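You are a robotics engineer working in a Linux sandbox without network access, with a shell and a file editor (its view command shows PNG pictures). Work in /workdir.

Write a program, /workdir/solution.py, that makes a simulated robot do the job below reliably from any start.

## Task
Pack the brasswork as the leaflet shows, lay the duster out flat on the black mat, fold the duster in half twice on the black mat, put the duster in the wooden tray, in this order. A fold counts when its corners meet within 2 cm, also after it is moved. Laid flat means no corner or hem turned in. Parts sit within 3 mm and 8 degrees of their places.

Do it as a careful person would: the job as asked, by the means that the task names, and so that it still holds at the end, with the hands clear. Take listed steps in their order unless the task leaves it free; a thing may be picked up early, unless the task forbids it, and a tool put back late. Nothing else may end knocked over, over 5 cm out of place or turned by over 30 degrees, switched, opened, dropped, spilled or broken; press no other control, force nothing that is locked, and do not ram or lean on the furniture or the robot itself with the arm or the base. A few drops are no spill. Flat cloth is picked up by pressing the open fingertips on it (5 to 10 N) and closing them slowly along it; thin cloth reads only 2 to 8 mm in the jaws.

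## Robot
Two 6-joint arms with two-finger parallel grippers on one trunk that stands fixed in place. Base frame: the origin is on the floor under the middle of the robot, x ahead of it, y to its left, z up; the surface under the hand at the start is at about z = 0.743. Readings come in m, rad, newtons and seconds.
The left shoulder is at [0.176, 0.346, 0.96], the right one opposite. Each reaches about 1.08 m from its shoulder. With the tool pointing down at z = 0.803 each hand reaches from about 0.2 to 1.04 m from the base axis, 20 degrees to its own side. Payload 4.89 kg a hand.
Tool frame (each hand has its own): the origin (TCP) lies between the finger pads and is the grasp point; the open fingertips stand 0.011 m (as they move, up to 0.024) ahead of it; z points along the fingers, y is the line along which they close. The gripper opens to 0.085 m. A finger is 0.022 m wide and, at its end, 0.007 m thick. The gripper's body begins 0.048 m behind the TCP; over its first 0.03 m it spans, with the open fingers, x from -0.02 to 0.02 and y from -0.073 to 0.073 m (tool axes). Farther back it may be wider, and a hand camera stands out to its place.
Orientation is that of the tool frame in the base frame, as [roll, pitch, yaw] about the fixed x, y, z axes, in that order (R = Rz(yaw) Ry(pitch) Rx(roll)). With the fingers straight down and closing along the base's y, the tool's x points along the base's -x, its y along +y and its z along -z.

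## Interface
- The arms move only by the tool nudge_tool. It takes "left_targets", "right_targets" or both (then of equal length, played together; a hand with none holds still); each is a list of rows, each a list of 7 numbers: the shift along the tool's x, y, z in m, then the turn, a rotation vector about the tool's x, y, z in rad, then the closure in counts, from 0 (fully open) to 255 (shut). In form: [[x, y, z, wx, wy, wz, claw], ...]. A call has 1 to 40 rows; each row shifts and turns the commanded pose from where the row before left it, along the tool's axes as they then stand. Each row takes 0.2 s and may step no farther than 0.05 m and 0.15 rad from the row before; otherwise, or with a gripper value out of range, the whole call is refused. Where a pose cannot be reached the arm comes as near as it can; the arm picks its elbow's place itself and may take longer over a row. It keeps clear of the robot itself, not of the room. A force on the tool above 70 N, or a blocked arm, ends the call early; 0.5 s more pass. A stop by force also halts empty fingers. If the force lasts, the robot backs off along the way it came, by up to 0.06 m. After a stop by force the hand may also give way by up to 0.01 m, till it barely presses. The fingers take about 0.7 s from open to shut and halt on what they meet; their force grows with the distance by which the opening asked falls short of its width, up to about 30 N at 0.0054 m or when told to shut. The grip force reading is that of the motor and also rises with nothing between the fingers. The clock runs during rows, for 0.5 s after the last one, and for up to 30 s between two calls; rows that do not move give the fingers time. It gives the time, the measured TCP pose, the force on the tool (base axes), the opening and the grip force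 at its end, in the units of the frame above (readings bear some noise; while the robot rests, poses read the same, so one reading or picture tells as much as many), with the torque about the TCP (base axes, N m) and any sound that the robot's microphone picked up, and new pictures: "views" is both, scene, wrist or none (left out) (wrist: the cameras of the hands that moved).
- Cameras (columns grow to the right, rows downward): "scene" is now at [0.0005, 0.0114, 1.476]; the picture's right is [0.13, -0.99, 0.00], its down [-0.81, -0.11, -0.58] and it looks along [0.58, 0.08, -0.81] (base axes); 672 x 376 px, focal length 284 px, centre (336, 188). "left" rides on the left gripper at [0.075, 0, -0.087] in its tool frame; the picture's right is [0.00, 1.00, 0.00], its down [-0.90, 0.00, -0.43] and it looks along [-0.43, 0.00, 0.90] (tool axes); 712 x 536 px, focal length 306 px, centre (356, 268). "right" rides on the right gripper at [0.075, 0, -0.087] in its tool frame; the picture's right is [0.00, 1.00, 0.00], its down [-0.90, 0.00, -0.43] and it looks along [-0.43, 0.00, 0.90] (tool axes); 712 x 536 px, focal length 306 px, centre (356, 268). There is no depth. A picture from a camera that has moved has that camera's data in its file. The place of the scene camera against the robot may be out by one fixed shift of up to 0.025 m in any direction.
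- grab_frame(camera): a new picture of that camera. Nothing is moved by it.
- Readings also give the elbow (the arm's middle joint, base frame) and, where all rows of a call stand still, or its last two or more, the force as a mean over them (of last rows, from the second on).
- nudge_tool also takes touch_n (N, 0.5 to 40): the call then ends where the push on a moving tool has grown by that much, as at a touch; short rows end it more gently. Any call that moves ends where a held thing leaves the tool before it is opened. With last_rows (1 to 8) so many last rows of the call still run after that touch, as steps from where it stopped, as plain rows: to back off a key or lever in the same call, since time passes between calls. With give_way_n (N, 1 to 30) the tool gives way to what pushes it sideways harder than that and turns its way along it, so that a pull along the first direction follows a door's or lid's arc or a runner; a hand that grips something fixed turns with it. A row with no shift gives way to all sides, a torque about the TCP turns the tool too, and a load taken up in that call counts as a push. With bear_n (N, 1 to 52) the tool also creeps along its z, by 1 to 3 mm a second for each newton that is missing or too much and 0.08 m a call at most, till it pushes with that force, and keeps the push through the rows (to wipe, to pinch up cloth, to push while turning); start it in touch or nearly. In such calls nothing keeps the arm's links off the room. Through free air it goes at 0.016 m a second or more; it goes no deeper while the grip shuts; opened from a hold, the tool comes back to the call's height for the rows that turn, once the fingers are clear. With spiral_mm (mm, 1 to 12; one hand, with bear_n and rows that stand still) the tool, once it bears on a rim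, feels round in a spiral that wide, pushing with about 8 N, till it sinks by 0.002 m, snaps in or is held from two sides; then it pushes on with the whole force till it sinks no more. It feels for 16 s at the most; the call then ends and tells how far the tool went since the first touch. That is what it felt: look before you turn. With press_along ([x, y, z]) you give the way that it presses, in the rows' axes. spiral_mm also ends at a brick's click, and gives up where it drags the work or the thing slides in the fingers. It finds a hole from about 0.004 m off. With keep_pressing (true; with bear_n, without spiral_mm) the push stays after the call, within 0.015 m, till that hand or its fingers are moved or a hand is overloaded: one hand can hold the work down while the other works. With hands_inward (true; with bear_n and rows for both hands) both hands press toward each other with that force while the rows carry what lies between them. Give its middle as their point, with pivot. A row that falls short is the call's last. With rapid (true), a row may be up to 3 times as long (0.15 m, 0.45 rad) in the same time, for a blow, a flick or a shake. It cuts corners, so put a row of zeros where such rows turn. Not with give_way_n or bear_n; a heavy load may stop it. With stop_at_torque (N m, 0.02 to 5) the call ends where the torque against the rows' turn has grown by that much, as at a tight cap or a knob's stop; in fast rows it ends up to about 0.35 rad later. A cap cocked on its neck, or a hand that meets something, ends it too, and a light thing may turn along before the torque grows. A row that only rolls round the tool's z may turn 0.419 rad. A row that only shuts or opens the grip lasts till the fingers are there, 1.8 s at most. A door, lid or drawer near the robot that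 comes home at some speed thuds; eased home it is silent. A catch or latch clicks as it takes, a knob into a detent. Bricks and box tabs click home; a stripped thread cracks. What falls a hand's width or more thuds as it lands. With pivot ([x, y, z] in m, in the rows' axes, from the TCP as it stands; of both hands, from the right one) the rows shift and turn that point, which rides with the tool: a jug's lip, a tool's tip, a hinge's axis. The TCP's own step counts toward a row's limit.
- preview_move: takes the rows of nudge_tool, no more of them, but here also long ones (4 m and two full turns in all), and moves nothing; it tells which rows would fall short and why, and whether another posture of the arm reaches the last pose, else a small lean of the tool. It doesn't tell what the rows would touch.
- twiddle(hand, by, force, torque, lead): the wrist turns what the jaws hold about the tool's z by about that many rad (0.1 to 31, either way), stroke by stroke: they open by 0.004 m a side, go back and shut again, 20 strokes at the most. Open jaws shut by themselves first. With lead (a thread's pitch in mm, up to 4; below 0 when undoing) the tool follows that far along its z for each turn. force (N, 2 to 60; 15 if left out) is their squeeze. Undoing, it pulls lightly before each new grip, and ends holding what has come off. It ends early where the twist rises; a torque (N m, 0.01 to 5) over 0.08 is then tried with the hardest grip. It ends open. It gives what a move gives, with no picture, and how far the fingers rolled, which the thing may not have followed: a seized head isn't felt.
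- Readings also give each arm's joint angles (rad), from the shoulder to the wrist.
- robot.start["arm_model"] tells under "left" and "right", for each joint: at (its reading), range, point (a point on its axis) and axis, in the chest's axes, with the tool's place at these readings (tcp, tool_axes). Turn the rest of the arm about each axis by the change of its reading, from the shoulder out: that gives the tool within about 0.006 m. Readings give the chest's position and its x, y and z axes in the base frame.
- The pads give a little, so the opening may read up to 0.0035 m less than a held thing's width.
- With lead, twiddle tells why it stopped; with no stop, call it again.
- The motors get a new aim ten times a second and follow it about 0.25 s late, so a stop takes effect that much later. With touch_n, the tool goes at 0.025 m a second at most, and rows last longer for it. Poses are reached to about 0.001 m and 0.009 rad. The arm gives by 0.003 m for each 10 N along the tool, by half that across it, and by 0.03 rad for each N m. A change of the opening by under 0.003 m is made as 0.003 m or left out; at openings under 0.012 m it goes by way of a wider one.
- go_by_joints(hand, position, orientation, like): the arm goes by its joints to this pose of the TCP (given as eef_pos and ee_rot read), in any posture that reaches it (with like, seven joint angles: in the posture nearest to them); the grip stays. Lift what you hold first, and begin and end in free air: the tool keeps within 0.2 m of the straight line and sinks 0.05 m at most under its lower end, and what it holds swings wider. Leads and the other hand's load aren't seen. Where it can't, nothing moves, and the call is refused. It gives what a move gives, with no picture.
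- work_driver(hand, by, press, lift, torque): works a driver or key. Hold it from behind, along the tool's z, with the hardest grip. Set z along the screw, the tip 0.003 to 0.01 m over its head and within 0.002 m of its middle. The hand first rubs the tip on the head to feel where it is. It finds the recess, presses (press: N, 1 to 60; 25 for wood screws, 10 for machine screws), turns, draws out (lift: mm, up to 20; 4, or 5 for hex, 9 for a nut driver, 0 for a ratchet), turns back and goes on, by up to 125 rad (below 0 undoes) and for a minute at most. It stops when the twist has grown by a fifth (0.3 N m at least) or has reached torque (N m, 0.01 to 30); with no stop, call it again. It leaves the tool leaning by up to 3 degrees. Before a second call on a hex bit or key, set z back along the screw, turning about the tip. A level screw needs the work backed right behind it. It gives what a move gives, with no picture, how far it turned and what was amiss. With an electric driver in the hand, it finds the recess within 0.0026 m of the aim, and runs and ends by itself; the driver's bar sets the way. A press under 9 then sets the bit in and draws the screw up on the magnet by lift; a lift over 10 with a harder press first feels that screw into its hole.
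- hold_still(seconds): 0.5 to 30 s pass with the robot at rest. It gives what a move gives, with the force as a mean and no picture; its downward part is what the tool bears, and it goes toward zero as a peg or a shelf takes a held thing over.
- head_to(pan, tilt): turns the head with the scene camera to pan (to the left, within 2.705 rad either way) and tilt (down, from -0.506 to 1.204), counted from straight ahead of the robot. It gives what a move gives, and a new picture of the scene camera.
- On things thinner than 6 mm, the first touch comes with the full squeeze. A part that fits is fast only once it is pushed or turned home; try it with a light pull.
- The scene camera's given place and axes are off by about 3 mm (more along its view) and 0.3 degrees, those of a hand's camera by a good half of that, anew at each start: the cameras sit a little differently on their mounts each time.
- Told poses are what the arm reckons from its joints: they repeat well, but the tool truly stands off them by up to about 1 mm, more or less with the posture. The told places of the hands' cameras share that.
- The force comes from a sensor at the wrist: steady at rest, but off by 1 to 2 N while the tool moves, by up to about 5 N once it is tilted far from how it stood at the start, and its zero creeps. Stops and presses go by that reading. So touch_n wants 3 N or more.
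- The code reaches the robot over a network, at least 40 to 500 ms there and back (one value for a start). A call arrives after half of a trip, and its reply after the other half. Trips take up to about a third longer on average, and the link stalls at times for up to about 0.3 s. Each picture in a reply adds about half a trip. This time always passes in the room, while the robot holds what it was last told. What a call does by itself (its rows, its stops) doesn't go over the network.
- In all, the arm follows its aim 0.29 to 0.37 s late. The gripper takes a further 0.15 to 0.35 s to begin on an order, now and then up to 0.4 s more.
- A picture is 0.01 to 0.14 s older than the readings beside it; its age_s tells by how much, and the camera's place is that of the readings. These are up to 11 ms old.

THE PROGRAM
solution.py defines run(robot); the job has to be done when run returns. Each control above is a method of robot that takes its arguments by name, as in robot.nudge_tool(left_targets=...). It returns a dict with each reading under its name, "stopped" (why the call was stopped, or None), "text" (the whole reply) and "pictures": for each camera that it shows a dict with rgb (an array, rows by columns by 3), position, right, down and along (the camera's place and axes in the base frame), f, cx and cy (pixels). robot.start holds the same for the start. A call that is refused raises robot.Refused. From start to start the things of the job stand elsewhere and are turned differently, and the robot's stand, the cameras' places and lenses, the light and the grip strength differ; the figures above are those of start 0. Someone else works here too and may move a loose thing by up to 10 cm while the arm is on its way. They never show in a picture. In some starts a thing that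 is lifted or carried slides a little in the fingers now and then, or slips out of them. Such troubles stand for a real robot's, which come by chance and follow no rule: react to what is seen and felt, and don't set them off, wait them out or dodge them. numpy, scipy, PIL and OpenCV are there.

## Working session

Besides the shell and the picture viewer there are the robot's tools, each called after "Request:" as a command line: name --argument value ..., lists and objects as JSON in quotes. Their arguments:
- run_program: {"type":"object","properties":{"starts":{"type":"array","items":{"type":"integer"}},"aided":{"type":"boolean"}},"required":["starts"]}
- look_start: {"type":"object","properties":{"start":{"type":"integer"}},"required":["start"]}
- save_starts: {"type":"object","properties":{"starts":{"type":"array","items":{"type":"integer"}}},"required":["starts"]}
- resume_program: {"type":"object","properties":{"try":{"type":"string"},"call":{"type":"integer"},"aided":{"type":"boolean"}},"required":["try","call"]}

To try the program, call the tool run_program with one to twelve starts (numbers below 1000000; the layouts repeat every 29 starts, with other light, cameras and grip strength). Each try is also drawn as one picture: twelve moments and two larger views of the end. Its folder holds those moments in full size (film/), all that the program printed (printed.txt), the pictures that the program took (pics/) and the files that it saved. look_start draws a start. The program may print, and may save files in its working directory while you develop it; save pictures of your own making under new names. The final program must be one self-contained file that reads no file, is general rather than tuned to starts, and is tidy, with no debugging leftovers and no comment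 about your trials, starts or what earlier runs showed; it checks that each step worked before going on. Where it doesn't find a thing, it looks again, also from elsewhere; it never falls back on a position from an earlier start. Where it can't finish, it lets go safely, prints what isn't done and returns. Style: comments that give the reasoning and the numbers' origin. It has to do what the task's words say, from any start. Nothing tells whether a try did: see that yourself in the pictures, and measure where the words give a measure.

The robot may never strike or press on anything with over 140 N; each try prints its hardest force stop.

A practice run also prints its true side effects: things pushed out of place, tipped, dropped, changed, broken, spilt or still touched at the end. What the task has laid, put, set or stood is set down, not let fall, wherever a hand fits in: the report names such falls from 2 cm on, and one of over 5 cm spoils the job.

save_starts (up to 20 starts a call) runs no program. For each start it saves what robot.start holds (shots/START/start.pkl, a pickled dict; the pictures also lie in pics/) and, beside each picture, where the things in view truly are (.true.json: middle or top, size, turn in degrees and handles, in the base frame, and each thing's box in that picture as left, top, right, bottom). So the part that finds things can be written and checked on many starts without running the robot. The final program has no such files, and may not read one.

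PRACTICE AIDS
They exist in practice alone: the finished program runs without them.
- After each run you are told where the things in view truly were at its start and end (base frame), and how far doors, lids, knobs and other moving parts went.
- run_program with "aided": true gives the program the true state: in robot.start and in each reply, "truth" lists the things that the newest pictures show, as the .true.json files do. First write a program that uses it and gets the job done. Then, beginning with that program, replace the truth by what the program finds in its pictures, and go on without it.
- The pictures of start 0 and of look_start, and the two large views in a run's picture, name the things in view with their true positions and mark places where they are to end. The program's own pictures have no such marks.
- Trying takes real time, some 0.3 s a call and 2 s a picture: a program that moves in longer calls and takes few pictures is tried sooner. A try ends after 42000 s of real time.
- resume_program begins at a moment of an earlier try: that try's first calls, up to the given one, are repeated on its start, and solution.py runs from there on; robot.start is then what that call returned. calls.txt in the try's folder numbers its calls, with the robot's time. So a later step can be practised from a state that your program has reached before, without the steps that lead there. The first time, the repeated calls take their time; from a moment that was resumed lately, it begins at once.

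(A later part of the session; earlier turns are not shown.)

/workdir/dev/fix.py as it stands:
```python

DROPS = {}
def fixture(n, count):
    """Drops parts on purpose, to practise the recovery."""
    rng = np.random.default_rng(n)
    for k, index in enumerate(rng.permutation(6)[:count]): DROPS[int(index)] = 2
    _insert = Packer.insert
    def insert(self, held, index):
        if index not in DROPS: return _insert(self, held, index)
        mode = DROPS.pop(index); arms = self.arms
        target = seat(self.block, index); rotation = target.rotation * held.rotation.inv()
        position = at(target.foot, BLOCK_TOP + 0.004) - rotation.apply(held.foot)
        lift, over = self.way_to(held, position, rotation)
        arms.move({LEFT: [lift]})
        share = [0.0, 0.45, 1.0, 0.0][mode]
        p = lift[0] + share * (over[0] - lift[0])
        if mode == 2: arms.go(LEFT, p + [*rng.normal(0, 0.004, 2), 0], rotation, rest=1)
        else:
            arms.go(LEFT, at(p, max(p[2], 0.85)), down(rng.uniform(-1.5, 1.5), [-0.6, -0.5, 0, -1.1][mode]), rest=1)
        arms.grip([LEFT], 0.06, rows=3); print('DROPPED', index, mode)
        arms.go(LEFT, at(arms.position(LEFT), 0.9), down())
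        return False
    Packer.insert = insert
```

```bash
cd /workdir && ls src dev runs && wc -l src/*.py solution.py && cat dev/build.sh && cat dev/e9.py
```

```text
dev:
base0.py
br.sh
build.sh
cl.py
e1.py
e2.py
e3.py
e4.py
e5.py
e6.py
e7.py
e8.py
e9.py
fix.py
folds.sh
geo.py
harness.py
ins.py
last.sh
lay.py
lib.py
logwrap.py
m.png
m2.png
mock.py
mont.py
p1.py
p2.py
p3.py
p4.py
pk.py
pk2.py
rel.py
sheet.py
sheet0.png
sheet1.png
sheet2.png
sheet3.png
sheet4.png
show.sh
stat.py
stat2.py
stat3.py
steps.py
stw.py
t.py
t2.py
t3.py
t4.py
t5.py
t6.py
t7.py
tk.py
tows.sh
trim.py
v1.py
v2.py
v3.py
v4.py
v5.py
v6.py

runs:
002_start1
004_start0
005_start22
006_start22
007_start4
007_start9
008_start0
008_start11
008_start19
008_start20
008_start22
008_start26
008_start28
008_start3
009_start0
010_start30
010_start31
010_start32
010_start33
010_start34
010_start35
010_start36
010_start37
010_start38
010_start39
010_start40
010_start41
011_start30
011_start31
011_start38
012_start31
012_start38
012_start40
012_start52
013_start0
014_start0
014_start11
014_start15
014_start19
014_start20
014_start22
014_start23
014_start26
014_start28
014_start3
014_start5
014_start9
015_start0
016_start0
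016_start11
016_start15
016_start19
016_start20
016_start22
016_start23
016_start26
016_start28
016_start3
016_start5
016_start9
017_start0
017_start11
017_start15
017_start19
017_start20
017_start22
017_start23
017_start26
017_start28
017_start3
017_start5
017_start9
018_start0
018_start11
018_start15
018_start19
018_start20
018_start22
018_start23
018_start26
018_start28
018_start3
018_start5
018_start8
019_start0
019_start11
019_start15
019_start18
019_start19
019_start20
019_start22
019_start23
019_start26
019_start3
019_start5
019_start9
020_start1
020_start10
020_start15
020_start16
020_start2
020_start20
020_start23
020_start24
020_start26
020_start4
020_start6
020_start7
021_start58
021_start59
021_start60
021_start61
021_start62
021_start63
021_start64
021_start65
021_start66
021_start67
021_start68
021_start69
022_start64
023_start70
023_start71
023_start72
023_start73
023_start74
023_start75
023_start76
023_start77
023_start78
023_start79
023_start80
023_start81
024_start108
024_start110
024_start111
024_start113
024_start78
024_start87
024_start88
024_start89
024_start90
024_start93
024_start94
024_start96
025_start116
025_start117
025_start118
025_start120
025_start121
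025_start124
025_start126
025_start127
025_start128
025_start129
025_start130
025_start137
026_start145
026_start148
026_start150
026_start154
026_start156
026_start160
026_start164
026_start165
026_start167
026_start168
026_start171
026_start173

src:
a_core.py
b_see.py
c_shapes.py
d_brass.py
e_outline.py
f_duster.py
g_run.py
   235 src/a_core.py
    82 src/b_see.py
   342 src/c_shapes.py
   375 src/d_brass.py
    75 src/e_outline.py
   544 src/f_duster.py
    42 src/g_run.py
  1864 solution.py
  3559 total
#!/bin/bash
# build.sh [experiment file]
cd /workdir
if [ -z "$1" ]; then cat src/*.py > solution.py; else cat src/*.py dev/harness.py "$@" > solution.py; fi
python -c "import ast;ast.parse(open('solution.py').read())" && python -c "import solution" && date

_corners = Duster.corners
def _c(self, near, outward, layers):
    r = _corners(self, near, outward, layers); print('TIPS', layers, 'near', np.round(near * 1000), 'top', np.round(r[0] * 1000), 'stack', np.round(r[1] * 1000))
    corners('close %s v%02d' % ({2: 'one' if outward[1] < 0 else 'c3', 4: 'mat', 5: 'tray'}[layers], SHOT[0])); return r
Duster.corners = _c
def mark(name, text):
    f = getattr(Duster, name)
    def g(self, *a):
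        print(text); self.arms.save = True; self.notes = text in ('FOLD1', 'FOLD2'); return f(self, *a)
    setattr(Duster, name, g)
mark('fold_in_half', 'FLAT'); mark('fold_in_quarters', 'FOLD1'); mark('put_in_tray', 'FOLD2')
_pack = Packer.pack
def _p(self, mat):
    _pack(self, mat); print('PACKED'); self.arms.save = True
Packer.pack = _p
def note(self, hold, tag):
    if getattr(self, 'notes', False) and tag in NOTES:
        self.arms.look(hold.hand); corners('note %s %s v%02d' % (hold.hand[0], tag.replace(' ', ''), SHOT[0]))
Duster.note = note; Duster.peek = lambda *a: None
NOTES = ('released', 'stroke', 'lifted')
_run = run
@logged
def run(robot):
    n = layout()
    A, B, D = PLAN.get(n, (0, 0, 0))
    P.update(VA[A]); P.update(VB[B])
    print('layout', n, 'A', A, 'B', B)
    if D: fixture(n, D)
    _run(robot)
    print('DONE')
VA = [dict(), dict(sweep=True, release=(0.035, 0.035))]
VB = [dict(), dict(stroke=5)]
PLAN = {1: (0, 0, 1), 2: (0, 1, 0), 4: (1, 0, 0), 6: (0, 0, 0), 7: (0, 1, 1), 8: (1, 1, 0), 10: (0, 0, 0), 12: (0, 1, 0), 13: (1, 0, 1), 23: (0, 0, 0), 9: (0, 1, 1), 24: (1, 1, 0)}
```

```bash
cd /workdir && cat src/f_duster.py
```

```text
# ----------------------------------------------------------------------- handling the duster

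PRESS_N = 7        # within the 5 to 10 N at which the fingertips hold cloth
OVER_Z = 0.84      # with the TCP this high the fingertips pass over the tray and a rumpled duster
LAYER = 0.0017     # what a layer of cloth measures under a fingertip
STILL = [0] * 6
INNER, OUTER = 1, -1
# The left, near, far and right edge, each by its ends for the left hand and for the right.
EDGES = [[NEAR_LEFT, FAR_LEFT], [NEAR_LEFT, NEAR_RIGHT], [FAR_LEFT, FAR_RIGHT], [NEAR_RIGHT, FAR_RIGHT]]
P = dict(release=(0.035, 0.045), arc=(0.085, 0.11), short=((0.008, 0.001), (0.003, 0.003)), carry=0.085, high=0.006, tab=(0.035, 0.043, 0.065), force={1: 12, 2: 12, 4: 14},
         along=(0.07, 0.06), right=0.018, eased={1: 0.013, 2: 0.017}, drag=4, stagger=0.007, sweep=False, stroke=3)


@dataclass
class Hold:
    """A hand's hold on an edge: one finger pins the cloth, and the other sweeps the edge up to it."""
    hand: str
    pin: np.ndarray     # where the inner finger stands
    inward: np.ndarray  # from the edge into the cloth
    pitch: float        # keeps two hands' wrists apart

    def pose(self, tip, gap, lean, finger=INNER):
        """The tool's pose with this finger's tip at tip and the wrist leaning inward by lean."""
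        middle = heading(self.hand, self.pin)
        yaw = middle + wrap(bearing(self.inward) + np.pi / 2 - middle, np.pi)
        rotation = Rotation.from_rotvec(np.cross(UP, at(self.inward, 0)) * lean) * down(yaw, self.pitch)
        side = finger * np.sign(rotation.apply([0, 1, 0])[:2] @ self.inward)
        return at(tip - rotation.apply([0, side * gap / 2, tip_length(gap)]), tip[2] - fingertip(rotation, gap, side)[2]), rotation


class Duster:
    """Both hands lay the duster on the mat and fold it; the right one takes it to the tray."""

    def __init__(self, arms):
        self.arms = arms
        self.mat = None
        self.tray = None
        self.doubts = []  # what was measured outside the task's limits

    # Looking

    def parked(self, hand):
        side = 0.40 if hand == LEFT else -0.44
        return at([max(self.mat.foot[0] - 0.05, 0.5), self.mat.foot[1] + side], 1.0), down()

    def stand(self, hand, position, rotation):
        """Brings the open hand to this pose and the other one out of its way; returns whether it could."""
        goals = {own: (position, rotation) if own == hand else self.parked(own)
                 for own in ((LEFT, RIGHT) if self.mat else (hand,))}
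        self.arms.claw[hand] = 0
        return self.arms.withdraw(goals, CLEAR_Z) is None

    def look_at(self, hand, xy, half):
        """A picture that takes in half on either side of xy along x."""
        for pitch in (0.15, -0.1, -0.3):  # the later ones keep the arm farther from the body
            # Over the fingers, an upright hand's camera sees from 0.27 rad behind to 0.58 ahead of straight down.
            near, far = np.tan(pitch + np.array([-0.27, 0.58]))
            rotation = down(0, pitch)
            position = at(xy, CLOTH_Z) + half / (far - near) * np.array([-near - far, 0, 2.04]) - rotation.apply(CAMERA)
            while spare_reach(hand, position, rotation) < 0.015 and np.linalg.norm(position[:2] - ARM_AXIS[hand]) > 0.6:
                position += [-0.003, 0.01 * np.sign(ARM_AXIS[hand][1] - position[1]), 0]
            if spare_reach(hand, position, rotation) > 0.015 and self.stand(hand, position, rotation):
                break
        return self.arms.look(hand)

    def look_close(self, xy, outward):
        """A close picture of a corner from outside it, from where each layer's edge shows as a dark line."""
        for pitch, hand in product((0.1, -0.15), (LEFT, RIGHT) if xy[1] > self.mat.foot[1] - 0.27 else (RIGHT,)):
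            position, rotation = at(xy - 0.01 * outward, MAT_Z + 0.065), down(bearing(-outward), pitch)
            if spare_reach(hand, position, rotation) > 0.03 and self.stand(hand, position, rotation):
                return self.arms.look(hand)
        raise Trouble("no hand gets over the duster's corner")

    def locate(self, hand, kind, half, places):
        """Finds the mat or the tray from one of these places, and measures it from where all of it shows."""
        yaws = np.radians(np.arange(-40, 41, 5))
        for xy in places:
            for _ in range(2):
                view = self.look_at(hand, xy, half[0] + 0.04)
                thing = find_flat(view, kind, yaws)
                if thing is None:
                    break
                if thing.match > 0.6 and view.shows(thing.foot + thing.rotation.apply(np.c_[SQUARE * (half + 0.01), np.zeros(4)])):
                    return thing
                xy = thing.foot
        raise Trouble(f"the {kind.name} is not to be seen")

    def find_tray(self):
        places = [self.mat.foot[:2] + offset for offset in ([-0.05, -0.42], [0.08, -0.42], [-0.02, -0.33])]
        self.tray = self.locate(RIGHT, TRAY, TRAY_HALF, places)

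    def see(self, xy, half):
        """The duster's whole outline, looked for round xy first."""
        places = [self.mat.foot[:2] + offset for offset in ([0, 0], [0.2, -0.4], [0, -0.4], [0.2, 0])]
        for _ in range(7):
            hand = LEFT if xy[1] > self.mat.foot[1] - 0.12 else RIGHT
            outline = Outline(self.look_at(hand, xy, half))
            found = outline.area > 0.1 * SIDE ** 2
            if found and outline.whole:
                return outline
            if not found and not places:
                break
            xy, half = outline.centre if found else places.pop(0), min(half + 0.04, 0.28)
        raise Trouble("the duster is not to be seen")

    # Sliding it with shut fingertips

    def has_room(self, hand, position, rotation):
        """In reach, and with the gripper's knuckles clear of the leaflet behind the mat's left part."""
        knuckles = position - 0.08 * rotation.apply(UP) - self.mat.foot
        return spare_reach(hand, position, rotation) > 0.012 and (knuckles[0] < 0.19 or knuckles[1] < 0.035)

    def leanings(self, tracks, z):
        """Ways to hold shut fingers along {hand: points}, the best first, each as {hand: poses}.
        Upright or leading fingertips chatter, so the wrist leans ahead as far as the reach allows."""
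        ways = []
        for tilt in (0.45, 0.6, 0.3):
            choices = []
            for hand, track in tracks.items():
                choices.append([])
                for yaw in heading(hand, track[0]) + np.linspace(-2.5, 2.5, 13):
                    rotation = down(yaw, tilt)
                    poses = [(at(xy, z) - fingertip(rotation, 0.0, 0), rotation) for xy in track]
                    if all(self.has_room(hand, *pose) for pose in poses):
                        wrists = np.array([position - 0.242 * rotation.apply(UP) for position, _ in poses])
                        leading = max(toward(yaw) @ unit(track[-1] - track[0]), -0.6)
                        choices[-1].append((leading + 0.1 * abs(yaw - heading(hand, track[0])), wrists, poses))
            for own in product(*choices):
                apart = np.linalg.norm(own[0][1] - own[-1][1], axis=1).min() if len(own) > 1 else 1.0
                cost = sum(choice[0] for choice in own) + 2 * abs(tilt - 0.48) + 20 * max(0.27 - apart, 0)
                ways.append((cost, {hand: choice[2] for hand, choice in zip(tracks, own)}))
        return [poses for _, poses in sorted(ways, key=lambda way: way[0])]

    def stance(self, tracks, layers):
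        """Poses of shut fingertips along {hand: points} that the arms can follow, or None."""
        arms = self.arms
        aside = {hand: self.parked(hand) for hand in (LEFT, RIGHT) if hand not in tracks}
        if aside:
            arms.withdraw(aside, CLEAR_Z)
        for poses in self.leanings(tracks, MAT_Z + layers * LAYER)[:24:3]:
            if arms.can({hand: [(at(own[0][0], OVER_Z), own[0][1]), *own, (at(own[-1][0], OVER_Z), None)]
                         for hand, own in poses.items()}):
                arms.claw.update({hand: closure(0.012) for hand in tracks})  # shut tips would pinch a pleat
                return poses
        return None

    def press(self, poses, force, step=0.02, height=OVER_Z, **options):
        """Comes down from this height on the first of {hand: poses} and bears on the cloth through the others."""
        arms = self.arms
        over = {hand: [(at(own[0][0], height), own[0][1]), (own[0][0] + 0.008 * UP, None)] for hand, own in poses.items()}
        # The last millimetres slowly: the arm's mass makes a hard knock of a quick touch.
        if arms.move(over) or arms.move({hand: own[:1] for hand, own in poses.items()}, step=0.002):
            return
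        bear = dict(bear_n=force, press_along=arms.downward(next(iter(poses))))
        arms.send({hand: [STILL + [arms.claw[hand]]] * 3 for hand in poses}, **bear, **options)
        rest = {hand: [(at(position, arms.position(hand)[2]), None) for position, _ in own[1:]] for hand, own in poses.items()}
        if all(rest.values()):
            arms.move(rest, step=step, **bear)

    def lift(self, hands, height=OVER_Z):
        self.arms.move({hand: [(at(self.arms.position(hand), height), None)] for hand in hands}, step=0.03)

    def slide(self, tracks, layers=1, force=PRESS_N, step=0.02):
        """Presses each hand's fingertips on the cloth and draws them along {hand: points}.
        Returns False if the arms can't get there."""
        poses = self.stance(tracks, layers)
        if poses:
            self.press(poses, force, step)
            self.lift(poses)
        return poses is not None

    def iron(self, pin, goals):
        """The right hand holds the folded duster down at pin, and the left one strokes it from there to each
        goal. That takes the humps out of the top layer, and slides over it once it is taut."""
        track = [point for goal in goals for point in (pin + 0.04 * unit(goal - pin), goal)]
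        poses = self.stance({LEFT: track, RIGHT: [pin] * len(track)}, 4)
        if poses:
            self.arms.move({hand: [(at(own[0][0], OVER_Z), own[0][1])] for hand, own in poses.items()})
            self.press({RIGHT: poses[RIGHT][:1]}, 15, keep_pressing=True)
            for first in range(0, len(track), 2):
                self.press({LEFT: poses[LEFT][first:first + 2]}, P['stroke'], 0.008, height=MAT_Z + 0.07)
                self.lift([LEFT], MAT_Z + 0.07)
                self.note(Hold(LEFT, 0, 0, 0), 'stroke')
            self.lift(poses)

    def next_leg(self, outline, goal):
        """Where the duster goes next, and its leading corners (for the left hand and for the right).
        Cloth slides off the tray's rim but crumples against it. So it goes straight to the left
        till it is past the tray, then forward between the tray and the leaflet."""
        tray_back, tray_side = self.tray.foot[:2] + turned(SQUARE * TRAY_HALF, self.tray.yaw).max(0)
        lane = max(tray_side + 0.005 + SIDE / 2, self.mat.foot[1] - 0.11)
        if outline.corners[NEAR_RIGHT, 1] < tray_side - 0.015:
            near = outline.corners[EDGES[1], 0]
            return np.array([np.clip(tray_back + 0.03, near.mean(), near.max()) + SIDE / 2, lane]), EDGES[0]
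        if outline.centre[0] > goal[0] + 0.05:
            return np.array([goal[0], max(lane, min(outline.centre[1], goal[1]))]), EDGES[1]
        return goal, max(EDGES, key=lambda edge: DIAGONALS[edge].sum(0) @ (goal - outline.centre))

    def tow(self, outline, goal, edge):
        """Draws the duster toward goal by this edge, for as far as the fingers can go at once.
        Returns where its middle should then be."""
        shares = np.linspace(0, 1, 41)
        length = np.linalg.norm(goal - outline.centre) + abs(outline.yaw) * SIDE / 2

        def way(point):  # it is turned square over the first two thirds of the way
            offset = np.exp(-1j * outline.yaw * np.minimum(1.5 * shares, 1)) * complex(*(point - outline.centre))
            return outline.centre + np.outer(shares, goal - outline.centre) + np.c_[offset.real, offset.imag]

        def free(hand, track):
            # A pressing finger jams against the mat's 3 mm edge, so one that starts beside it stays there.
            beside = beyond(self.mat, MAT_HALF, track)
            return (((beside[0] < -0.008) | (beside > 0.02)) & (beyond(self.tray, TRAY_HALF, track) > 0.03)
                    & (np.linalg.norm(track - ARM_AXIS[hand], axis=1) < 1.02))
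        start, end = outline.corners[edge]
        outward = unit(start + end - 2 * outline.centre)
        spots = [(along, abs(inset - 0.025), outline.edge(start + along / SIDE * (end - start), outward) - inset * outward)
                 for along, inset in product(np.arange(0.025, SIDE - 0.02, 0.015), (0.014, 0.028))]
        choices = {LEFT: [], RIGHT: []}
        for (along, cost, spot), hand in product(spots, choices):
            share = shares[max(np.argmin(np.r_[free(hand, way(spot)), False]) - 1, 0)]
            # A leading corner that overhangs its finger by much catches on the mat and rolls under.
            if share * length > min(0.06, 0.7 * length) and (hand == RIGHT or along < 0.06):
                choices[hand].append((share, along, cost, way(spot)))
        # Two fingers near the corners keep the edge taut. One alone serves for a short way only.
        plans = [(min(left[0], right[0]), {LEFT: left, RIGHT: right}, left[1] + SIDE - right[1] + left[2] + right[2])
                 for left, right in product(*choices.values()) if right[1] - left[1] > 0.11]
        plans += [(min(left[0], 0.09 / length), {LEFT: left}, left[1] + left[2]) for left in choices[LEFT]]
        plans.sort(key=lambda plan: 1.2 * plan[2] - plan[0] * (length + 0.1))
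        for count in (2, 1):
            for share, hands, _ in [plan for plan in plans if len(plan[1]) == count][:41:8]:
                stops = np.linspace(0, 40 * share, 4).round().astype(int)
                if self.slide({hand: own[3][stops] for hand, own in hands.items()}):
                    return way(outline.centre)[stops[-1]]
        # No finger gets at the first corner. Drawn along its other diagonal, the duster lets it trail
        # out; drawn from nearer the edge's middle, it also turns toward square.
        shift = (0.07 + max(beyond(self.mat, MAT_HALF, start), 0) / 2) * unit(end - outline.centre)
        wanted = SIDE * np.clip(0.8 - outline.yaw, 0.5, 0.8)
        for _, _, spot in sorted(spots[1::2], key=lambda spot: abs(spot[0] - wanted)):
            track = spot + np.outer(shares, shift)
            if free(RIGHT, track).all() and self.slide({RIGHT: track[::20]}):
                return outline.centre + shift
        raise Trouble("the duster lies where the hands can't draw it")

    @staticmethod
    def short_corner(outline):
        """The corner that is out of square with the other three, and the way to its proper place."""
        corners, ideal = outline.corners, DIAGONALS * SIDE / 2
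< truncated lines 250-271 >
...          left, right = spots[EDGES[lengths.argmin()]]
            way = unit(left - right) * (SIDE + 0.004 - lengths.min()) / 2
            self.slide({LEFT: [left, left + way], RIGHT: [right, right - way]}, step=0.005)
        else:
            index, missing = self.short_corner(outline)
            track = [spots[index], spots[index] + missing * (-1.5 if inward else 1)]
            self.slide({LEFT if index in (NEAR_LEFT, FAR_LEFT) else RIGHT: track}, step=0.01)

    def lay_flat(self, xy):
        # To the right of the mat's middle, the duster and the hands keep away from the leaflet.
        goal = self.mat.foot[:2] + [-0.006, -0.04]
        repairs = 0
        for _ in range(12):
            outline = self.see(xy, 0.25)
            xy = outline.centre
            # Beyond the far edge a finger has to find room on the mat.
            room = -beyond(self.mat, MAT_HALF, outline.corners[[FAR_LEFT, FAR_RIGHT]]).max()
            if beyond(self.mat, MAT_HALF, outline.points).max() > 0.003 or abs(goal - xy)[1] > 0.03 or room < 0.011:
                xy = self.tow(outline, *self.next_leg(outline, goal))
            elif self.flat(outline):
                return outline
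            else:
                self.smooth(outline, inward=repairs == 1)
                repairs += 1
        raise Trouble("the duster would not lie flat on the mat")

    # Taking it by an edge

    def load_share(self, hold):
        """Where the hand bears on the cloth: -1 on its outer finger alone, 1 on its inner one."""
        force, torque = (np.array(self.arms.state[hold.hand + name]) for name in ("_contact_force", "_wrist_torque"))
        inward, gap = at(hold.inward, 0), self.arms.gap(hold.hand)
        return -(torque @ np.cross(UP, inward) + tip_length(gap) * force @ inward) / max(force[2], 3) / (gap / 2 + 0.003)

    def take(self, hold, layers, tab):
        """Gathers the edge into the jaws; returns whether they have cloth."""
        arms, hand = self.arms, hold.hand
        # The outer finger starts beyond the cloth, but on the mat: it would jam against the mat's edge.
        span = tab + np.clip(-beyond(self.mat, MAT_HALF, hold.pin - tab * hold.inward) - 0.004, 0.003, 0.009)

        def pose(gap, drop):  # the outer finger stands lower by the cloth's thickness, to catch every layer
            return hold.pose(at(hold.pin, MAT_Z + drop), gap, -min(drop / (gap + 0.007), 0.25))

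        def bear(gaps, drop):
            steps = [(arms.position(hand), arms.rotation(hand))] + [pose(gap, drop) for gap in gaps]
            rows = [[*r0.inv().apply((p1 - p0) * [1, 1, 0]), *(r0.inv() * r1).as_rotvec().clip(-0.08, 0.08), closure(gap)]
                    for (p0, r0), (p1, r1), gap in zip(steps, steps[1:], gaps)]
            arms.claw[hand] = closure(gaps[-1])
            stopped = arms.send({hand: rows}, bear_n=P['force'][layers], press_along=arms.downward(hand))
            return "force" not in (stopped or "") and arms.gap(hand) < gaps[-1] + 0.014  # else a finger has jammed
        drop = layers * LAYER
        position, rotation = pose(span, drop)
        arms.claw[hand] = closure(span)
        if arms.move({hand: [(at(position, OVER_Z), rotation), (position + 0.02 * UP, None), (position + 0.002 * UP, None)]}):
            return False
        if not bear([span] * 7, drop):
            return False
        for change in (0.001, 0.001, 0.0007, 0.0005):
            share = self.load_share(hold)
            if abs(share) < 0.4:
                break
            drop += change * np.sign(share)
            bear([span] * 3, drop)
        # In short calls: the tips swing forward as they shut, and the push is set anew with each call.
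        eased = P['eased'].get(layers, 0.0)
        gaps = np.linspace(span, eased, int(np.ceil((span - eased) / (0.0045 if eased else 0.0053))) + 1)[1:]
        if not all(bear(part, drop) for part in np.array_split(gaps, int(np.ceil(len(gaps) / (6 if eased else 7))))):
            return False
        if eased:
            # The push is eased for the last stretch, where the pads would otherwise jam the cloth on the mat.
            arms.shift({hand: 0.0002 * P['force'][layers] * UP})
            way = arms.rotation(hand).inv().apply(at(hold.inward, 0) * (eased - 0.006) / 2 + 0.0004 * UP)
            arms.claw[hand] = closure(0.0)
            arms.send({hand: [[*way / 8, 0, 0, 0, closure(gap)] for gap in np.linspace(eased, 0.0, 9)[1:]]})
        arms.grip([hand], 0.0, rows=2)
        return self.holding([hold])

    def holding(self, holds):
        return all(0.0008 < self.arms.gap(hold.hand) < 0.015 for hold in holds)

    def let_go(self, holds):
        hands = [hold.hand for hold in holds]
        self.arms.grip(hands, 0.035, rows=2)
        self.lift(hands)

    def release(self, holds, tips, gap):
        """Opens away from the outer finger, which now trails: the gathered edge springs out forward."""
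        self.arms.claw.update({hold.hand: closure(gap) for hold in holds})
        self.arms.move({hold.hand: [hold.pose(tip, gap, 0.0, OUTER)] for hold, tip in zip(holds, tips)}, step=0.006, rest=2)

    def unroll(self, holds, tips, way, level):
        """The trailing finger sweeps out what has stayed curled, and presses it flat."""
        arms = self.arms
        arms.move({hold.hand: [hold.pose(at(tip[:2] + along * hold.inward, level), arms.gap(hold.hand), -0.1, OUTER) for along in (0, way)]
                   for hold, tip in zip(holds, tips)}, step=0.008)
        arms.send({hold.hand: [STILL + [arms.claw[hold.hand]]] * 7 for hold in holds}, bear_n=PRESS_N)

    def put_back(self, holds, level=MAT_Z + 0.009):
        """Lays a held edge down at its pin; it springs nearly flat as the outer finger opens."""
        arms = self.arms
        arms.move({hold.hand: [hold.pose(at(hold.pin, level), min(arms.gap(hold.hand), 0.04), 0.0)] for hold in holds}, step=0.015)
        arms.claw.update({hold.hand: closure(0.045) for hold in holds})
        arms.move({hold.hand: [hold.pose(at(hold.pin, level), 0.045, 0.0)] for hold in holds}, step=0.006, rest=2)
        self.lift([hold.hand for hold in holds])

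    def left_behind(self, hold, corner, along):
        """Whether cloth still lies within 45 mm of where this corner's edge was: a layer was missed."""
        view = self.arms.look(hold.hand)
        deep, aside = np.meshgrid(np.arange(0, 0.045, 0.002), np.arange(0, 0.12, 0.002))
        points = corner + deep[..., None] * hold.inward + aside[..., None] * along
        return view.sample(view.yellow, np.dstack([points, np.full(deep.shape, CLOTH_Z)])).sum() > 20

    def peek(self, holds, tag):
        pass

    def note(self, hold, tag):
        pass

    def fold(self, outline, pairs, layers):
        """Carries two corners over to two others: {hand: (from, to)}."""
        arms = self.arms
        holds, ends = [], []
        tab = P['tab'][layers - 1]
        (a, a2), (b, b2) = (outline.corners[list(pair)] for pair in pairs.values())
        inward = unit(a2 + b2 - a - b)
        close = layers == 2
        for hand, corner, other, target, other_target in zip(pairs, (a, b), (b, a), (a2, b2), (b2, a2)):
            along = P['along'][layers - 1] if hand == RIGHT or not close else 0.025
            pin = outline.edge(corner + along * unit(other - corner), -inward) + tab * inward
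            holds.append(Hold(hand, pin, inward, {RIGHT: 0.32, LEFT: -0.26}[hand] if close else 0.0))
            ends.append(target + along * unit(other_target - target) - inward * (tab + P['short'][layers - 1][hand == LEFT])
                        + (not close) * P['stagger'] * unit(b2 - a2))
        for count, hold in enumerate(holds):
            if close and count == 0:
                arms.withdraw({LEFT: self.parked(LEFT)}, CLEAR_Z)
            if not self.take(hold, layers, tab):
                self.put_back(holds[:count + 1])
                return False
            self.note(hold, 'shut')
        self.peek(holds, 'taken')
        level = MAT_Z + 0.004 * layers
        low = level + P['high']

        def route(hold, end):
            return [hold.pose(at(hold.pin + share * (end - hold.pin), MAT_Z + share * (low - MAT_Z) + 0.005 * (share < 1) + P['arc'][layers - 1] * np.sin(np.pi * share)), 0.0,
                              -0.25 * (1 - share)) for share in np.linspace(0, 1, 9)[1:]]
        routes = {hold.hand: route(hold, end) for hold, end in zip(holds, ends)}
        arms.move({hand: own[:2] for hand, own in routes.items()}, step=0.018)
        self.note(holds[0], 'lifted')
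        if not self.holding(holds) or (close and self.left_behind(holds[0], a, unit(b - a))):
            arms.move({hand: own[:1] for hand, own in routes.items()}, step=0.018)
            self.put_back(holds)
            return False
        arms.move({hand: own[2:5] for hand, own in routes.items()}, step=0.018)
        self.note(holds[0], 'over')
        arms.move({hand: own[5:] for hand, own in routes.items()}, step=0.018)
        self.peek(holds, 'carried')
        self.release(holds, [at(end, low) for end in ends], P['release'][layers - 1])
        if not close or P['sweep']:
            self.unroll(holds, ends, tab + 0.002, level + 0.003)
        self.lift(pairs)
        self.note(holds[0], 'released')
        return True

    # Folding

    def corners(self, near, outward, layers):
        """The top layer's tip and the whole stack's tip at this corner of the folded duster."""
        return layer_corners(self.look_close(near, outward), near, outward, MAT_Z + layers * LAYER)

    def drag(self, spot, way, layers):
        """Draws the top layer this way with a light touch."""
        hands = (LEFT, RIGHT) if spot[1] > self.mat.foot[1] - 0.05 else (RIGHT, LEFT)
        return any(self.slide({hand: [spot, spot + way]}, layers, force=P['drag'], step=0.005) for hand in hands)

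    def fold_in_half(self, flat):
        """Folds the far edge onto the near one; returns the outline."""
        for _ in range(3):
            if self.fold(flat, {RIGHT: (FAR_RIGHT, NEAR_RIGHT), LEFT: (FAR_LEFT, NEAR_LEFT)}, 1):
                break
            flat = self.lay_flat(flat.centre)
        else:
            raise Trouble("the fingers got no hold of the duster's far edge")
        forward = toward(flat.yaw)
        for index in (NEAR_RIGHT, NEAR_LEFT):
            under, outward = flat.corners[index], unit(flat.corners[index] - flat.centre)
            for trims_left in (2, 1, 0):
                top, _ = self.corners(under, outward, 2)
                short = (top - under) @ forward
                if abs(short) < 0.007 or not trims_left:
                    break
                # Cloth can only be pulled: out by the corner, back from near the fold.
                self.drag(top - 0.04 * outward + (0 if short > 0 else 0.09) * forward, -short * forward, 2)
            self.judge("after the first fold", top, under)
        return self.see(flat.centre - SIDE / 4 * forward, 0.17)

    def fold_in_quarters(self, half):
        """Folds the right edge onto the left one; returns the outline."""
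        for _ in range(3):
            if self.fold(half, {RIGHT: (NEAR_RIGHT, NEAR_LEFT), LEFT: (FAR_RIGHT, FAR_LEFT)}, 2):
                break
            half = self.see(half.centre, 0.17)
        else:
            raise Trouble("the fingers got no hold of both layers of the duster")
        under = half.corners[NEAR_LEFT]
        forward, left = toward(half.yaw), toward(half.yaw + np.pi / 2)

        def place(along, inside):
            return under + along * forward - inside * left
        self.iron(place(0.085, 0.115), [place(0.15, 0.018), place(0.07, 0.008), place(0.018, 0.012)])
        outward = unit(left - forward)
        for trims_left in (2, 1, 0):
            top, stack = self.corners(under, outward, 4)
            # On the way to the tray the top layer creeps back by about this lead.
            way = under + 0.008 * left - top
            way -= left * max(0.6 * way @ left + (stack - under) @ left - 0.014, 0) * (way @ left > 0)
            if np.abs([way @ forward, way @ left]).max() < 0.007 or not trims_left:
                break
            self.drag(top - 0.04 * outward - (0 if way @ left > -0.005 else 0.09) * left, way, 4)
        self.judge("after the second fold", top, stack, under)
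        return self.see(place(SIDE / 4, SIDE / 4), 0.14)

    def judge(self, when, *corners):
        apart = max(np.linalg.norm(one - other) for one, other in product(corners, corners))
        print("CORNERS", when, apart)
        if apart > 0.02:
            self.doubts.append(f"{when} the duster's corners are {100 * apart:.1f} cm apart")

    # To the tray

    def put_in_tray(self, outline):
        for _ in range(3):
            self.find_tray()
            self.stow(outline)
            outline = self.see(self.tray.foot[:2], 0.14)
            if beyond(self.tray, TRAY_HALF, outline.centre) < -0.04:
                break
        else:
            raise Trouble("the duster is not in the tray")
        for slides_left in (2, 1, 0):
            # Seen from above, what lies on the rim seems to stand out a little.
            if beyond(self.tray, TRAY_HALF, outline.points).max() < 0.0:
                break
            if not slides_left:
                raise Trouble("the duster hangs over the tray's rim")
            way = self.tray.foot[:2] - outline.centre  # on the smooth wood it slides as a whole
            self.slide({RIGHT: [outline.centre + way / 2, outline.centre + 1.5 * way]}, 5, step=0.01)
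            outline = self.see(self.tray.foot[:2], 0.14)
        self.judge("in the tray", *self.corners(outline.corners[NEAR_LEFT], turned(unit(DIAGONALS[NEAR_LEFT]), outline.yaw), 5))

    def stow(self, outline):
        """Draws the folded duster by its thick edge over the rim and lays it in the middle of the tray."""
        arms = self.arms
        tab = P['tab'][2]
        middle = outline.corners[[NEAR_RIGHT, FAR_RIGHT]].mean(0)
        inward = unit(outline.centre - middle)
        hold = Hold(RIGHT, outline.edge(middle, -inward) + tab * inward, inward, 0.0)
        arms.withdraw({LEFT: self.parked(LEFT)}, CLEAR_Z)
        if not self.take(hold, 4, tab):
            self.let_go([hold])
            return False
        self.note(hold, 'shut')
        back = toward(np.pi / 2 + wrap(self.tray.yaw, np.pi / 2))
        there = Hold(RIGHT, self.tray.foot[:2] - back * (SIDE / 4 - tab + P['right']), back, 0.0)
        height = P['carry']
        arms.move({RIGHT: [hold.pose(at(hold.pin - 0.085 * inward, CLOTH_Z + height), 0.0, -0.3)]}, step=0.018)
        self.note(hold, 'lifted')
        arms.move({RIGHT: [there.pose(at(there.pin + 0.07 * back, CLOTH_Z + height), 0.0, -0.1)]}, step=0.018)
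        self.note(hold, 'over')
        arms.move({RIGHT: [there.pose(at(there.pin, CLOTH_Z + 0.015), 0.0, 0.0)]}, step=0.018)
        self.note(hold, 'tray')
        held = self.holding([hold])
        self.let_go([there])
        return held
```

```bash
cd /workdir && cat src/g_run.py && cat src/a_core.py
```

```text
# ------------------------------------------------------------------------------------- the job

def clear_hands(arms):
    """Sets down whatever a hand still holds, opens it and takes it up out of the way."""
    for hand in (LEFT, RIGHT):
        if arms.claw[hand] == closure(0.0) and arms.gap(hand) > 0.0008:
            arms.go(hand, at(arms.position(hand), BENCH_Z + 0.02), step=0.004, touch_n=5)
        arms.grip([hand], min(arms.gap(hand) + 0.03, FULL_GAP), rows=2)
        arms.withdraw({hand: (at(arms.position(hand), max(arms.position(hand)[2], 0.95)), None)}, CLEAR_Z)


def run(robot):
    arms = Arms(robot)
    packer, duster = Packer(arms), Duster(arms)
    to_do = ["pack the brasswork", "lay the duster flat", "fold it once", "fold it again", "put it in the tray"]
    try:
        arms.go(RIGHT, [0.55, -0.35, 1.0], down())  # out of the left arm's way
        packer.calibrate()
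        # The searches begin where the bench has room: the mat right of the block, the tray right of the mat.
        beside = packer.block.foot[:2] - [0.035, 0.395]
        duster.mat = duster.locate(LEFT, MAT, MAT_HALF, [beside, beside + [0.05, -0.1], beside + [-0.05, 0.1]])
        packer.pack(duster.mat)
        if not packer.missing():
            to_do.remove("pack the brasswork")
        duster.find_tray()
        outline = duster.lay_flat(duster.mat.foot[:2] + [0.22, -0.4])
        to_do.remove("lay the duster flat")
        outline = duster.fold_in_half(outline)
        to_do.remove("fold it once")
        outline = duster.fold_in_quarters(outline)
        to_do.remove("fold it again")
        duster.put_in_tray(outline)
        to_do.remove("put it in the tray")
        arms.withdraw({RIGHT: duster.parked(RIGHT)}, CLEAR_Z)
        packer.inspect(packer.filled)  # it has to hold at the end
    except (Trouble, robot.Refused) as trouble:
        print("Stopped:", trouble)
    clear_hands(arms)
    faults = [f"not done: {step}" for step in to_do] + [f"not in the block: {name}" for name in packer.missing()] + duster.doubts
    print("\n".join(faults) or "All is done.")
"""Packs the brasswork, lays the duster flat on the mat, folds it twice and puts it in the tray.

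Lengths are in metres in the base frame, unless a table says millimetres. Where things stand is
found in the wrist cameras' pictures; only their shapes, colours and heights are built in.
"""
from dataclasses import dataclass, replace
from itertools import product

import cv2
import numpy as np
from scipy.optimize import minimize
from scipy.spatial.transform import Rotation

LEFT, RIGHT = "left", "right"
UP = np.array([0.0, 0.0, 1.0])
BENCH_Z = 0.740  # the bench's top
MAT_Z = 0.743    # the mat is 3 mm thick


class Trouble(Exception):
    """A step could not be done."""


def unit(vector):
    return np.asarray(vector, float) / max(np.linalg.norm(vector), 1e-12)


def at(xy, z):
    return np.array([xy[0], xy[1], z], float)


def bearing(vector):
    return float(np.arctan2(vector[1], vector[0]))


def toward(angle):
    return np.array([np.cos(angle), np.sin(angle)])


def wrap(angle, period=2 * np.pi):
    return (angle + period / 2) % period - period / 2


def ramp(value, low, high):
    return np.clip((value - low) / (high - low), 0, 1)


def spin(yaw):
    return Rotation.from_rotvec(UP * yaw)


def turned(xy, angle):
    return np.asarray(xy) @ spin(angle).as_matrix()[:2, :2].T


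# ------------------------------------------------------------------------------------ the arms

FINGERS_DOWN = Rotation.from_matrix(np.diag([-1.0, 1.0, -1.0]))
FULL_GAP = 0.085
CAMERA = np.array([0.075, 0.0, -0.087])  # the wrist camera's place in the tool's frame
# From robot.start["arm_model"]: each arm swings about an upright axis, the hand hangs 0.134 m
# inward of the arm's plane, and the last joint turns 3.05 rad either way (less a margin here).
ARM_AXIS = {LEFT: np.array([0.06, 0.42]), RIGHT: np.array([0.06, -0.42])}
HAND_OFFSET = {LEFT: 0.134, RIGHT: -0.134}
SHOULDER_Z = 0.96
WRIST_RANGE = 3.0


def down(yaw=0.0, pitch=0.0):
    """Fingers down and closing along y, tipped forward by pitch, then turned by yaw."""
    return spin(yaw) * Rotation.from_euler("y", -pitch) * FINGERS_DOWN


def heading(hand, position):
    """The yaw at which the last joint is in the middle of its range."""
    reach = np.asarray(position)[:2] - ARM_AXIS[hand]
    return bearing(reach) + np.arcsin(HAND_OFFSET[hand] / max(np.linalg.norm(reach), 0.15))


def reachable_yaw(hand, position, yaw):
    middle = heading(hand, position)
    return middle + np.clip(wrap(yaw - middle), -WRIST_RANGE, WRIST_RANGE)


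def spare_reach(hand, position, rotation):
    """How far the arm is from its limits. Upper arm and forearm are 0.816 m together; from their
    end a 0.1 m link leads to the tool's axis, 0.242 m behind the TCP. With that wrist nearer than
    0.285 m to the arm's axis, a low hand folds the arm against the robot's body."""
    pointing = rotation.apply(UP)
    wrist = position - 0.242 * pointing
    forward = at(toward(heading(hand, wrist)), 0)
    end = wrist - 0.1 * unit(np.cross(pointing, np.cross(UP, forward))) - at(ARM_AXIS[hand], SHOULDER_Z)
    return min(0.816 - np.hypot(end @ forward, end[2]), np.linalg.norm(wrist[:2] - ARM_AXIS[hand]) - 0.285)


def tip_length(gap):
    """How far the fingertips stand ahead of the TCP: they swing on arcs, 11 mm open to 24 shut."""
    return float(np.interp(gap, [0.0, 0.03, 0.05, 0.07, FULL_GAP], [0.0245, 0.024, 0.022, 0.017, 0.011]))


def fingertip(rotation, gap, side):
    """From the TCP to the lowest corner of one pad's end; side is -1 or 1 along the tool's y."""
    low = np.clip(-rotation.apply([1, 0, 0])[2] / 0.1, -1, 1)
    return rotation.apply([0.011 * low, side * gap / 2, tip_length(gap)])


def closure(gap):
    return float(np.clip(255 * (1 - gap / FULL_GAP), 0, 255))


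def between(hand, start, end, step, turn_step):
    """Poses from start to end, one for each row, turning the way that the last joint allows."""
    yaws, leans = [], []
    for position, rotation in (start, end):
        turn = rotation * FINGERS_DOWN.inv()
        middle = heading(hand, position)
        yaws.append(middle + wrap(2 * np.arctan2(*turn.as_quat()[2:]) - middle))
        leans.append(spin(-yaws[-1]) * turn)
    tip = (leans[0].inv() * leans[1]).as_rotvec()
    angle = abs(yaws[1] - yaws[0]) + np.linalg.norm(tip)
    rows = max(np.linalg.norm(end[0] - start[0]) / step, angle / turn_step)

    def pose(share):
        return (start[0] + share * (end[0] - start[0]),
                spin(yaws[0] + share * (yaws[1] - yaws[0])) * leans[0]
                * Rotation.from_rotvec(share * tip) * FINGERS_DOWN)
    return pose, max(1, int(np.ceil(rows)))


class Arms:
    """Moves the hands to poses of the base frame and keeps the newest readings."""

    def __init__(self, robot):
        self.robot = robot
        self.state = dict(robot.start)
        self.claw = {hand: closure(self.gap(hand)) for hand in (LEFT, RIGHT)}
        self.camera_error = {hand: np.zeros(3) for hand in (LEFT, RIGHT)}

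    def position(self, hand):
        return np.array(self.state[hand + "_eef_pos"])

    def rotation(self, hand):
        return Rotation.from_euler("xyz", self.state[hand + "_ee_rot"])

    def gap(self, hand):
        return self.state[hand + "_finger_gap"]

    def downward(self, hand):
        """Straight down, in the tool's axes."""
        return [float(v) for v in self.rotation(hand).inv().apply(-UP)]

    def send(self, rows, **options):
        """Plays {hand: rows}; returns why that was stopped, or None."""
        count = len(next(iter(rows.values())))
        for first in range(0, count, 40):
            targets = {hand + "_targets": [[float(v) for v in row] for row in own[first:first + 40]]
                       for hand, own in rows.items()}
            self.state.update(self.robot.nudge_tool(**targets, **options))
            if self.state["stopped"]:
                break
        return self.state["stopped"]

    def rows(self, routes, step, turn_step=0.14):
        """Rows for {hand: [(position, rotation or None), ...]}; the hands pass their poses together.
        A row may shift 0.05 m and turn 0.15 rad."""
        last = {hand: (self.position(hand), self.rotation(hand)) for hand in routes}
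        rows = {hand: [] for hand in routes}
        for poses in zip(*routes.values()):
            legs = {hand: between(hand, last[hand], (np.asarray(p, float), last[hand][1] if r is None else r),
                                  step, turn_step)
                    for hand, (p, r) in zip(routes, poses)}
            count = max(own for _, own in legs.values())
            for hand, (pose, _) in legs.items():
                for index in range(1, count + 1):
                    (p0, r0), last[hand] = last[hand], pose(index / count)
                    shift, turn = r0.inv().apply(last[hand][0] - p0), r0.inv() * last[hand][1]
                    rows[hand].append([*shift, *turn.as_rotvec(), self.claw[hand]])
        return rows

    def move(self, routes, step=0.045, rest=0, **options):
        """Follows the routes, then rests for so many rows; returns what went amiss, or None."""
        rows = self.rows(routes, step)
        for hand in rows:
            rows[hand] += [[0] * 6 + [self.claw[hand]]] * rest
        stopped = self.send(rows, **options)
        # A row out of reach ends the call without a stop; under bear_n the height is the robot's affair.
        axes = 2 if "bear_n" in options else 3
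        short = any(np.linalg.norm((self.position(hand) - route[-1][0])[:axes]) > 0.008
                    for hand, route in routes.items())
        return stopped or ("out of reach" if short else None)

    def can(self, routes):
        """Whether the arms could follow these routes to their ends."""
        targets = {hand + "_targets": [[float(v) for v in row] for row in own]
                   for hand, own in self.rows(routes, 0.2, 0.45).items()}
        return "fall short" not in self.robot.preview_move(**targets)["text"]

    def go(self, hand, position, rotation=None, **options):
        return self.move({hand: [(position, rotation)]}, **options)

    def shift(self, offsets, **options):
        return self.move({hand: [(self.position(hand) + offset, None)] for hand, offset in offsets.items()}, **options)

    def travel(self, hand, position, rotation, height, **options):
        """Up to the given height, across, and down to the pose."""
        here = self.position(hand)
        route = [(at(here, height), None)] if here[2] < height - 0.003 else []
        route.append((at(position, max(height, position[2])), rotation))
        if position[2] < height:
            route.append((position, rotation))
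        return self.move({hand: route}, **options)

    def withdraw(self, goals, height):
        """Up to the given height and on to {hand: pose}. Where a hand is hemmed in by the other arm
        or by the body, it first steps to its own side or forward."""
        for forward, aside in ((0, 0), (0, 0.05), (0.06, 0), (0.06, 0.1), (-0.05, 0.05)):
            routes = {}
            for hand, goal in goals.items():
                first = self.position(hand) + [forward, aside * np.sign(ARM_AXIS[hand][1]), 0.02 * bool(forward or aside)]
                routes[hand] = [(first, None), (at(first, max(first[2], height)), None), goal]
            if self.can(routes):
                return self.move(routes, rest=2)
        return "out of reach"

    def grip(self, hands, gap, rows=1, **options):
        """Sets the opening; over several rows it changes evenly."""
        plan = {hand: [[0] * 6 + [claw] for claw in np.linspace(self.claw[hand], closure(gap), rows + 1)[1:]]
                for hand in hands}
        self.claw.update({hand: closure(gap) for hand in hands})
        return self.send(plan, **options)

    def look(self, hand):
        picture = self.robot.grab_frame(camera=hand)["pictures"][hand]
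        return View(picture, self.rotation(hand).apply(self.camera_error[hand]))
```

```bash
cd /workdir && dev/build.sh dev/cl.py dev/fix.py dev/e9.py && timeout 300 python dev/mock.py 1 2>&1 | tail -8
```

```text
DONE
t=500.8
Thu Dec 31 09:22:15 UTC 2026
```

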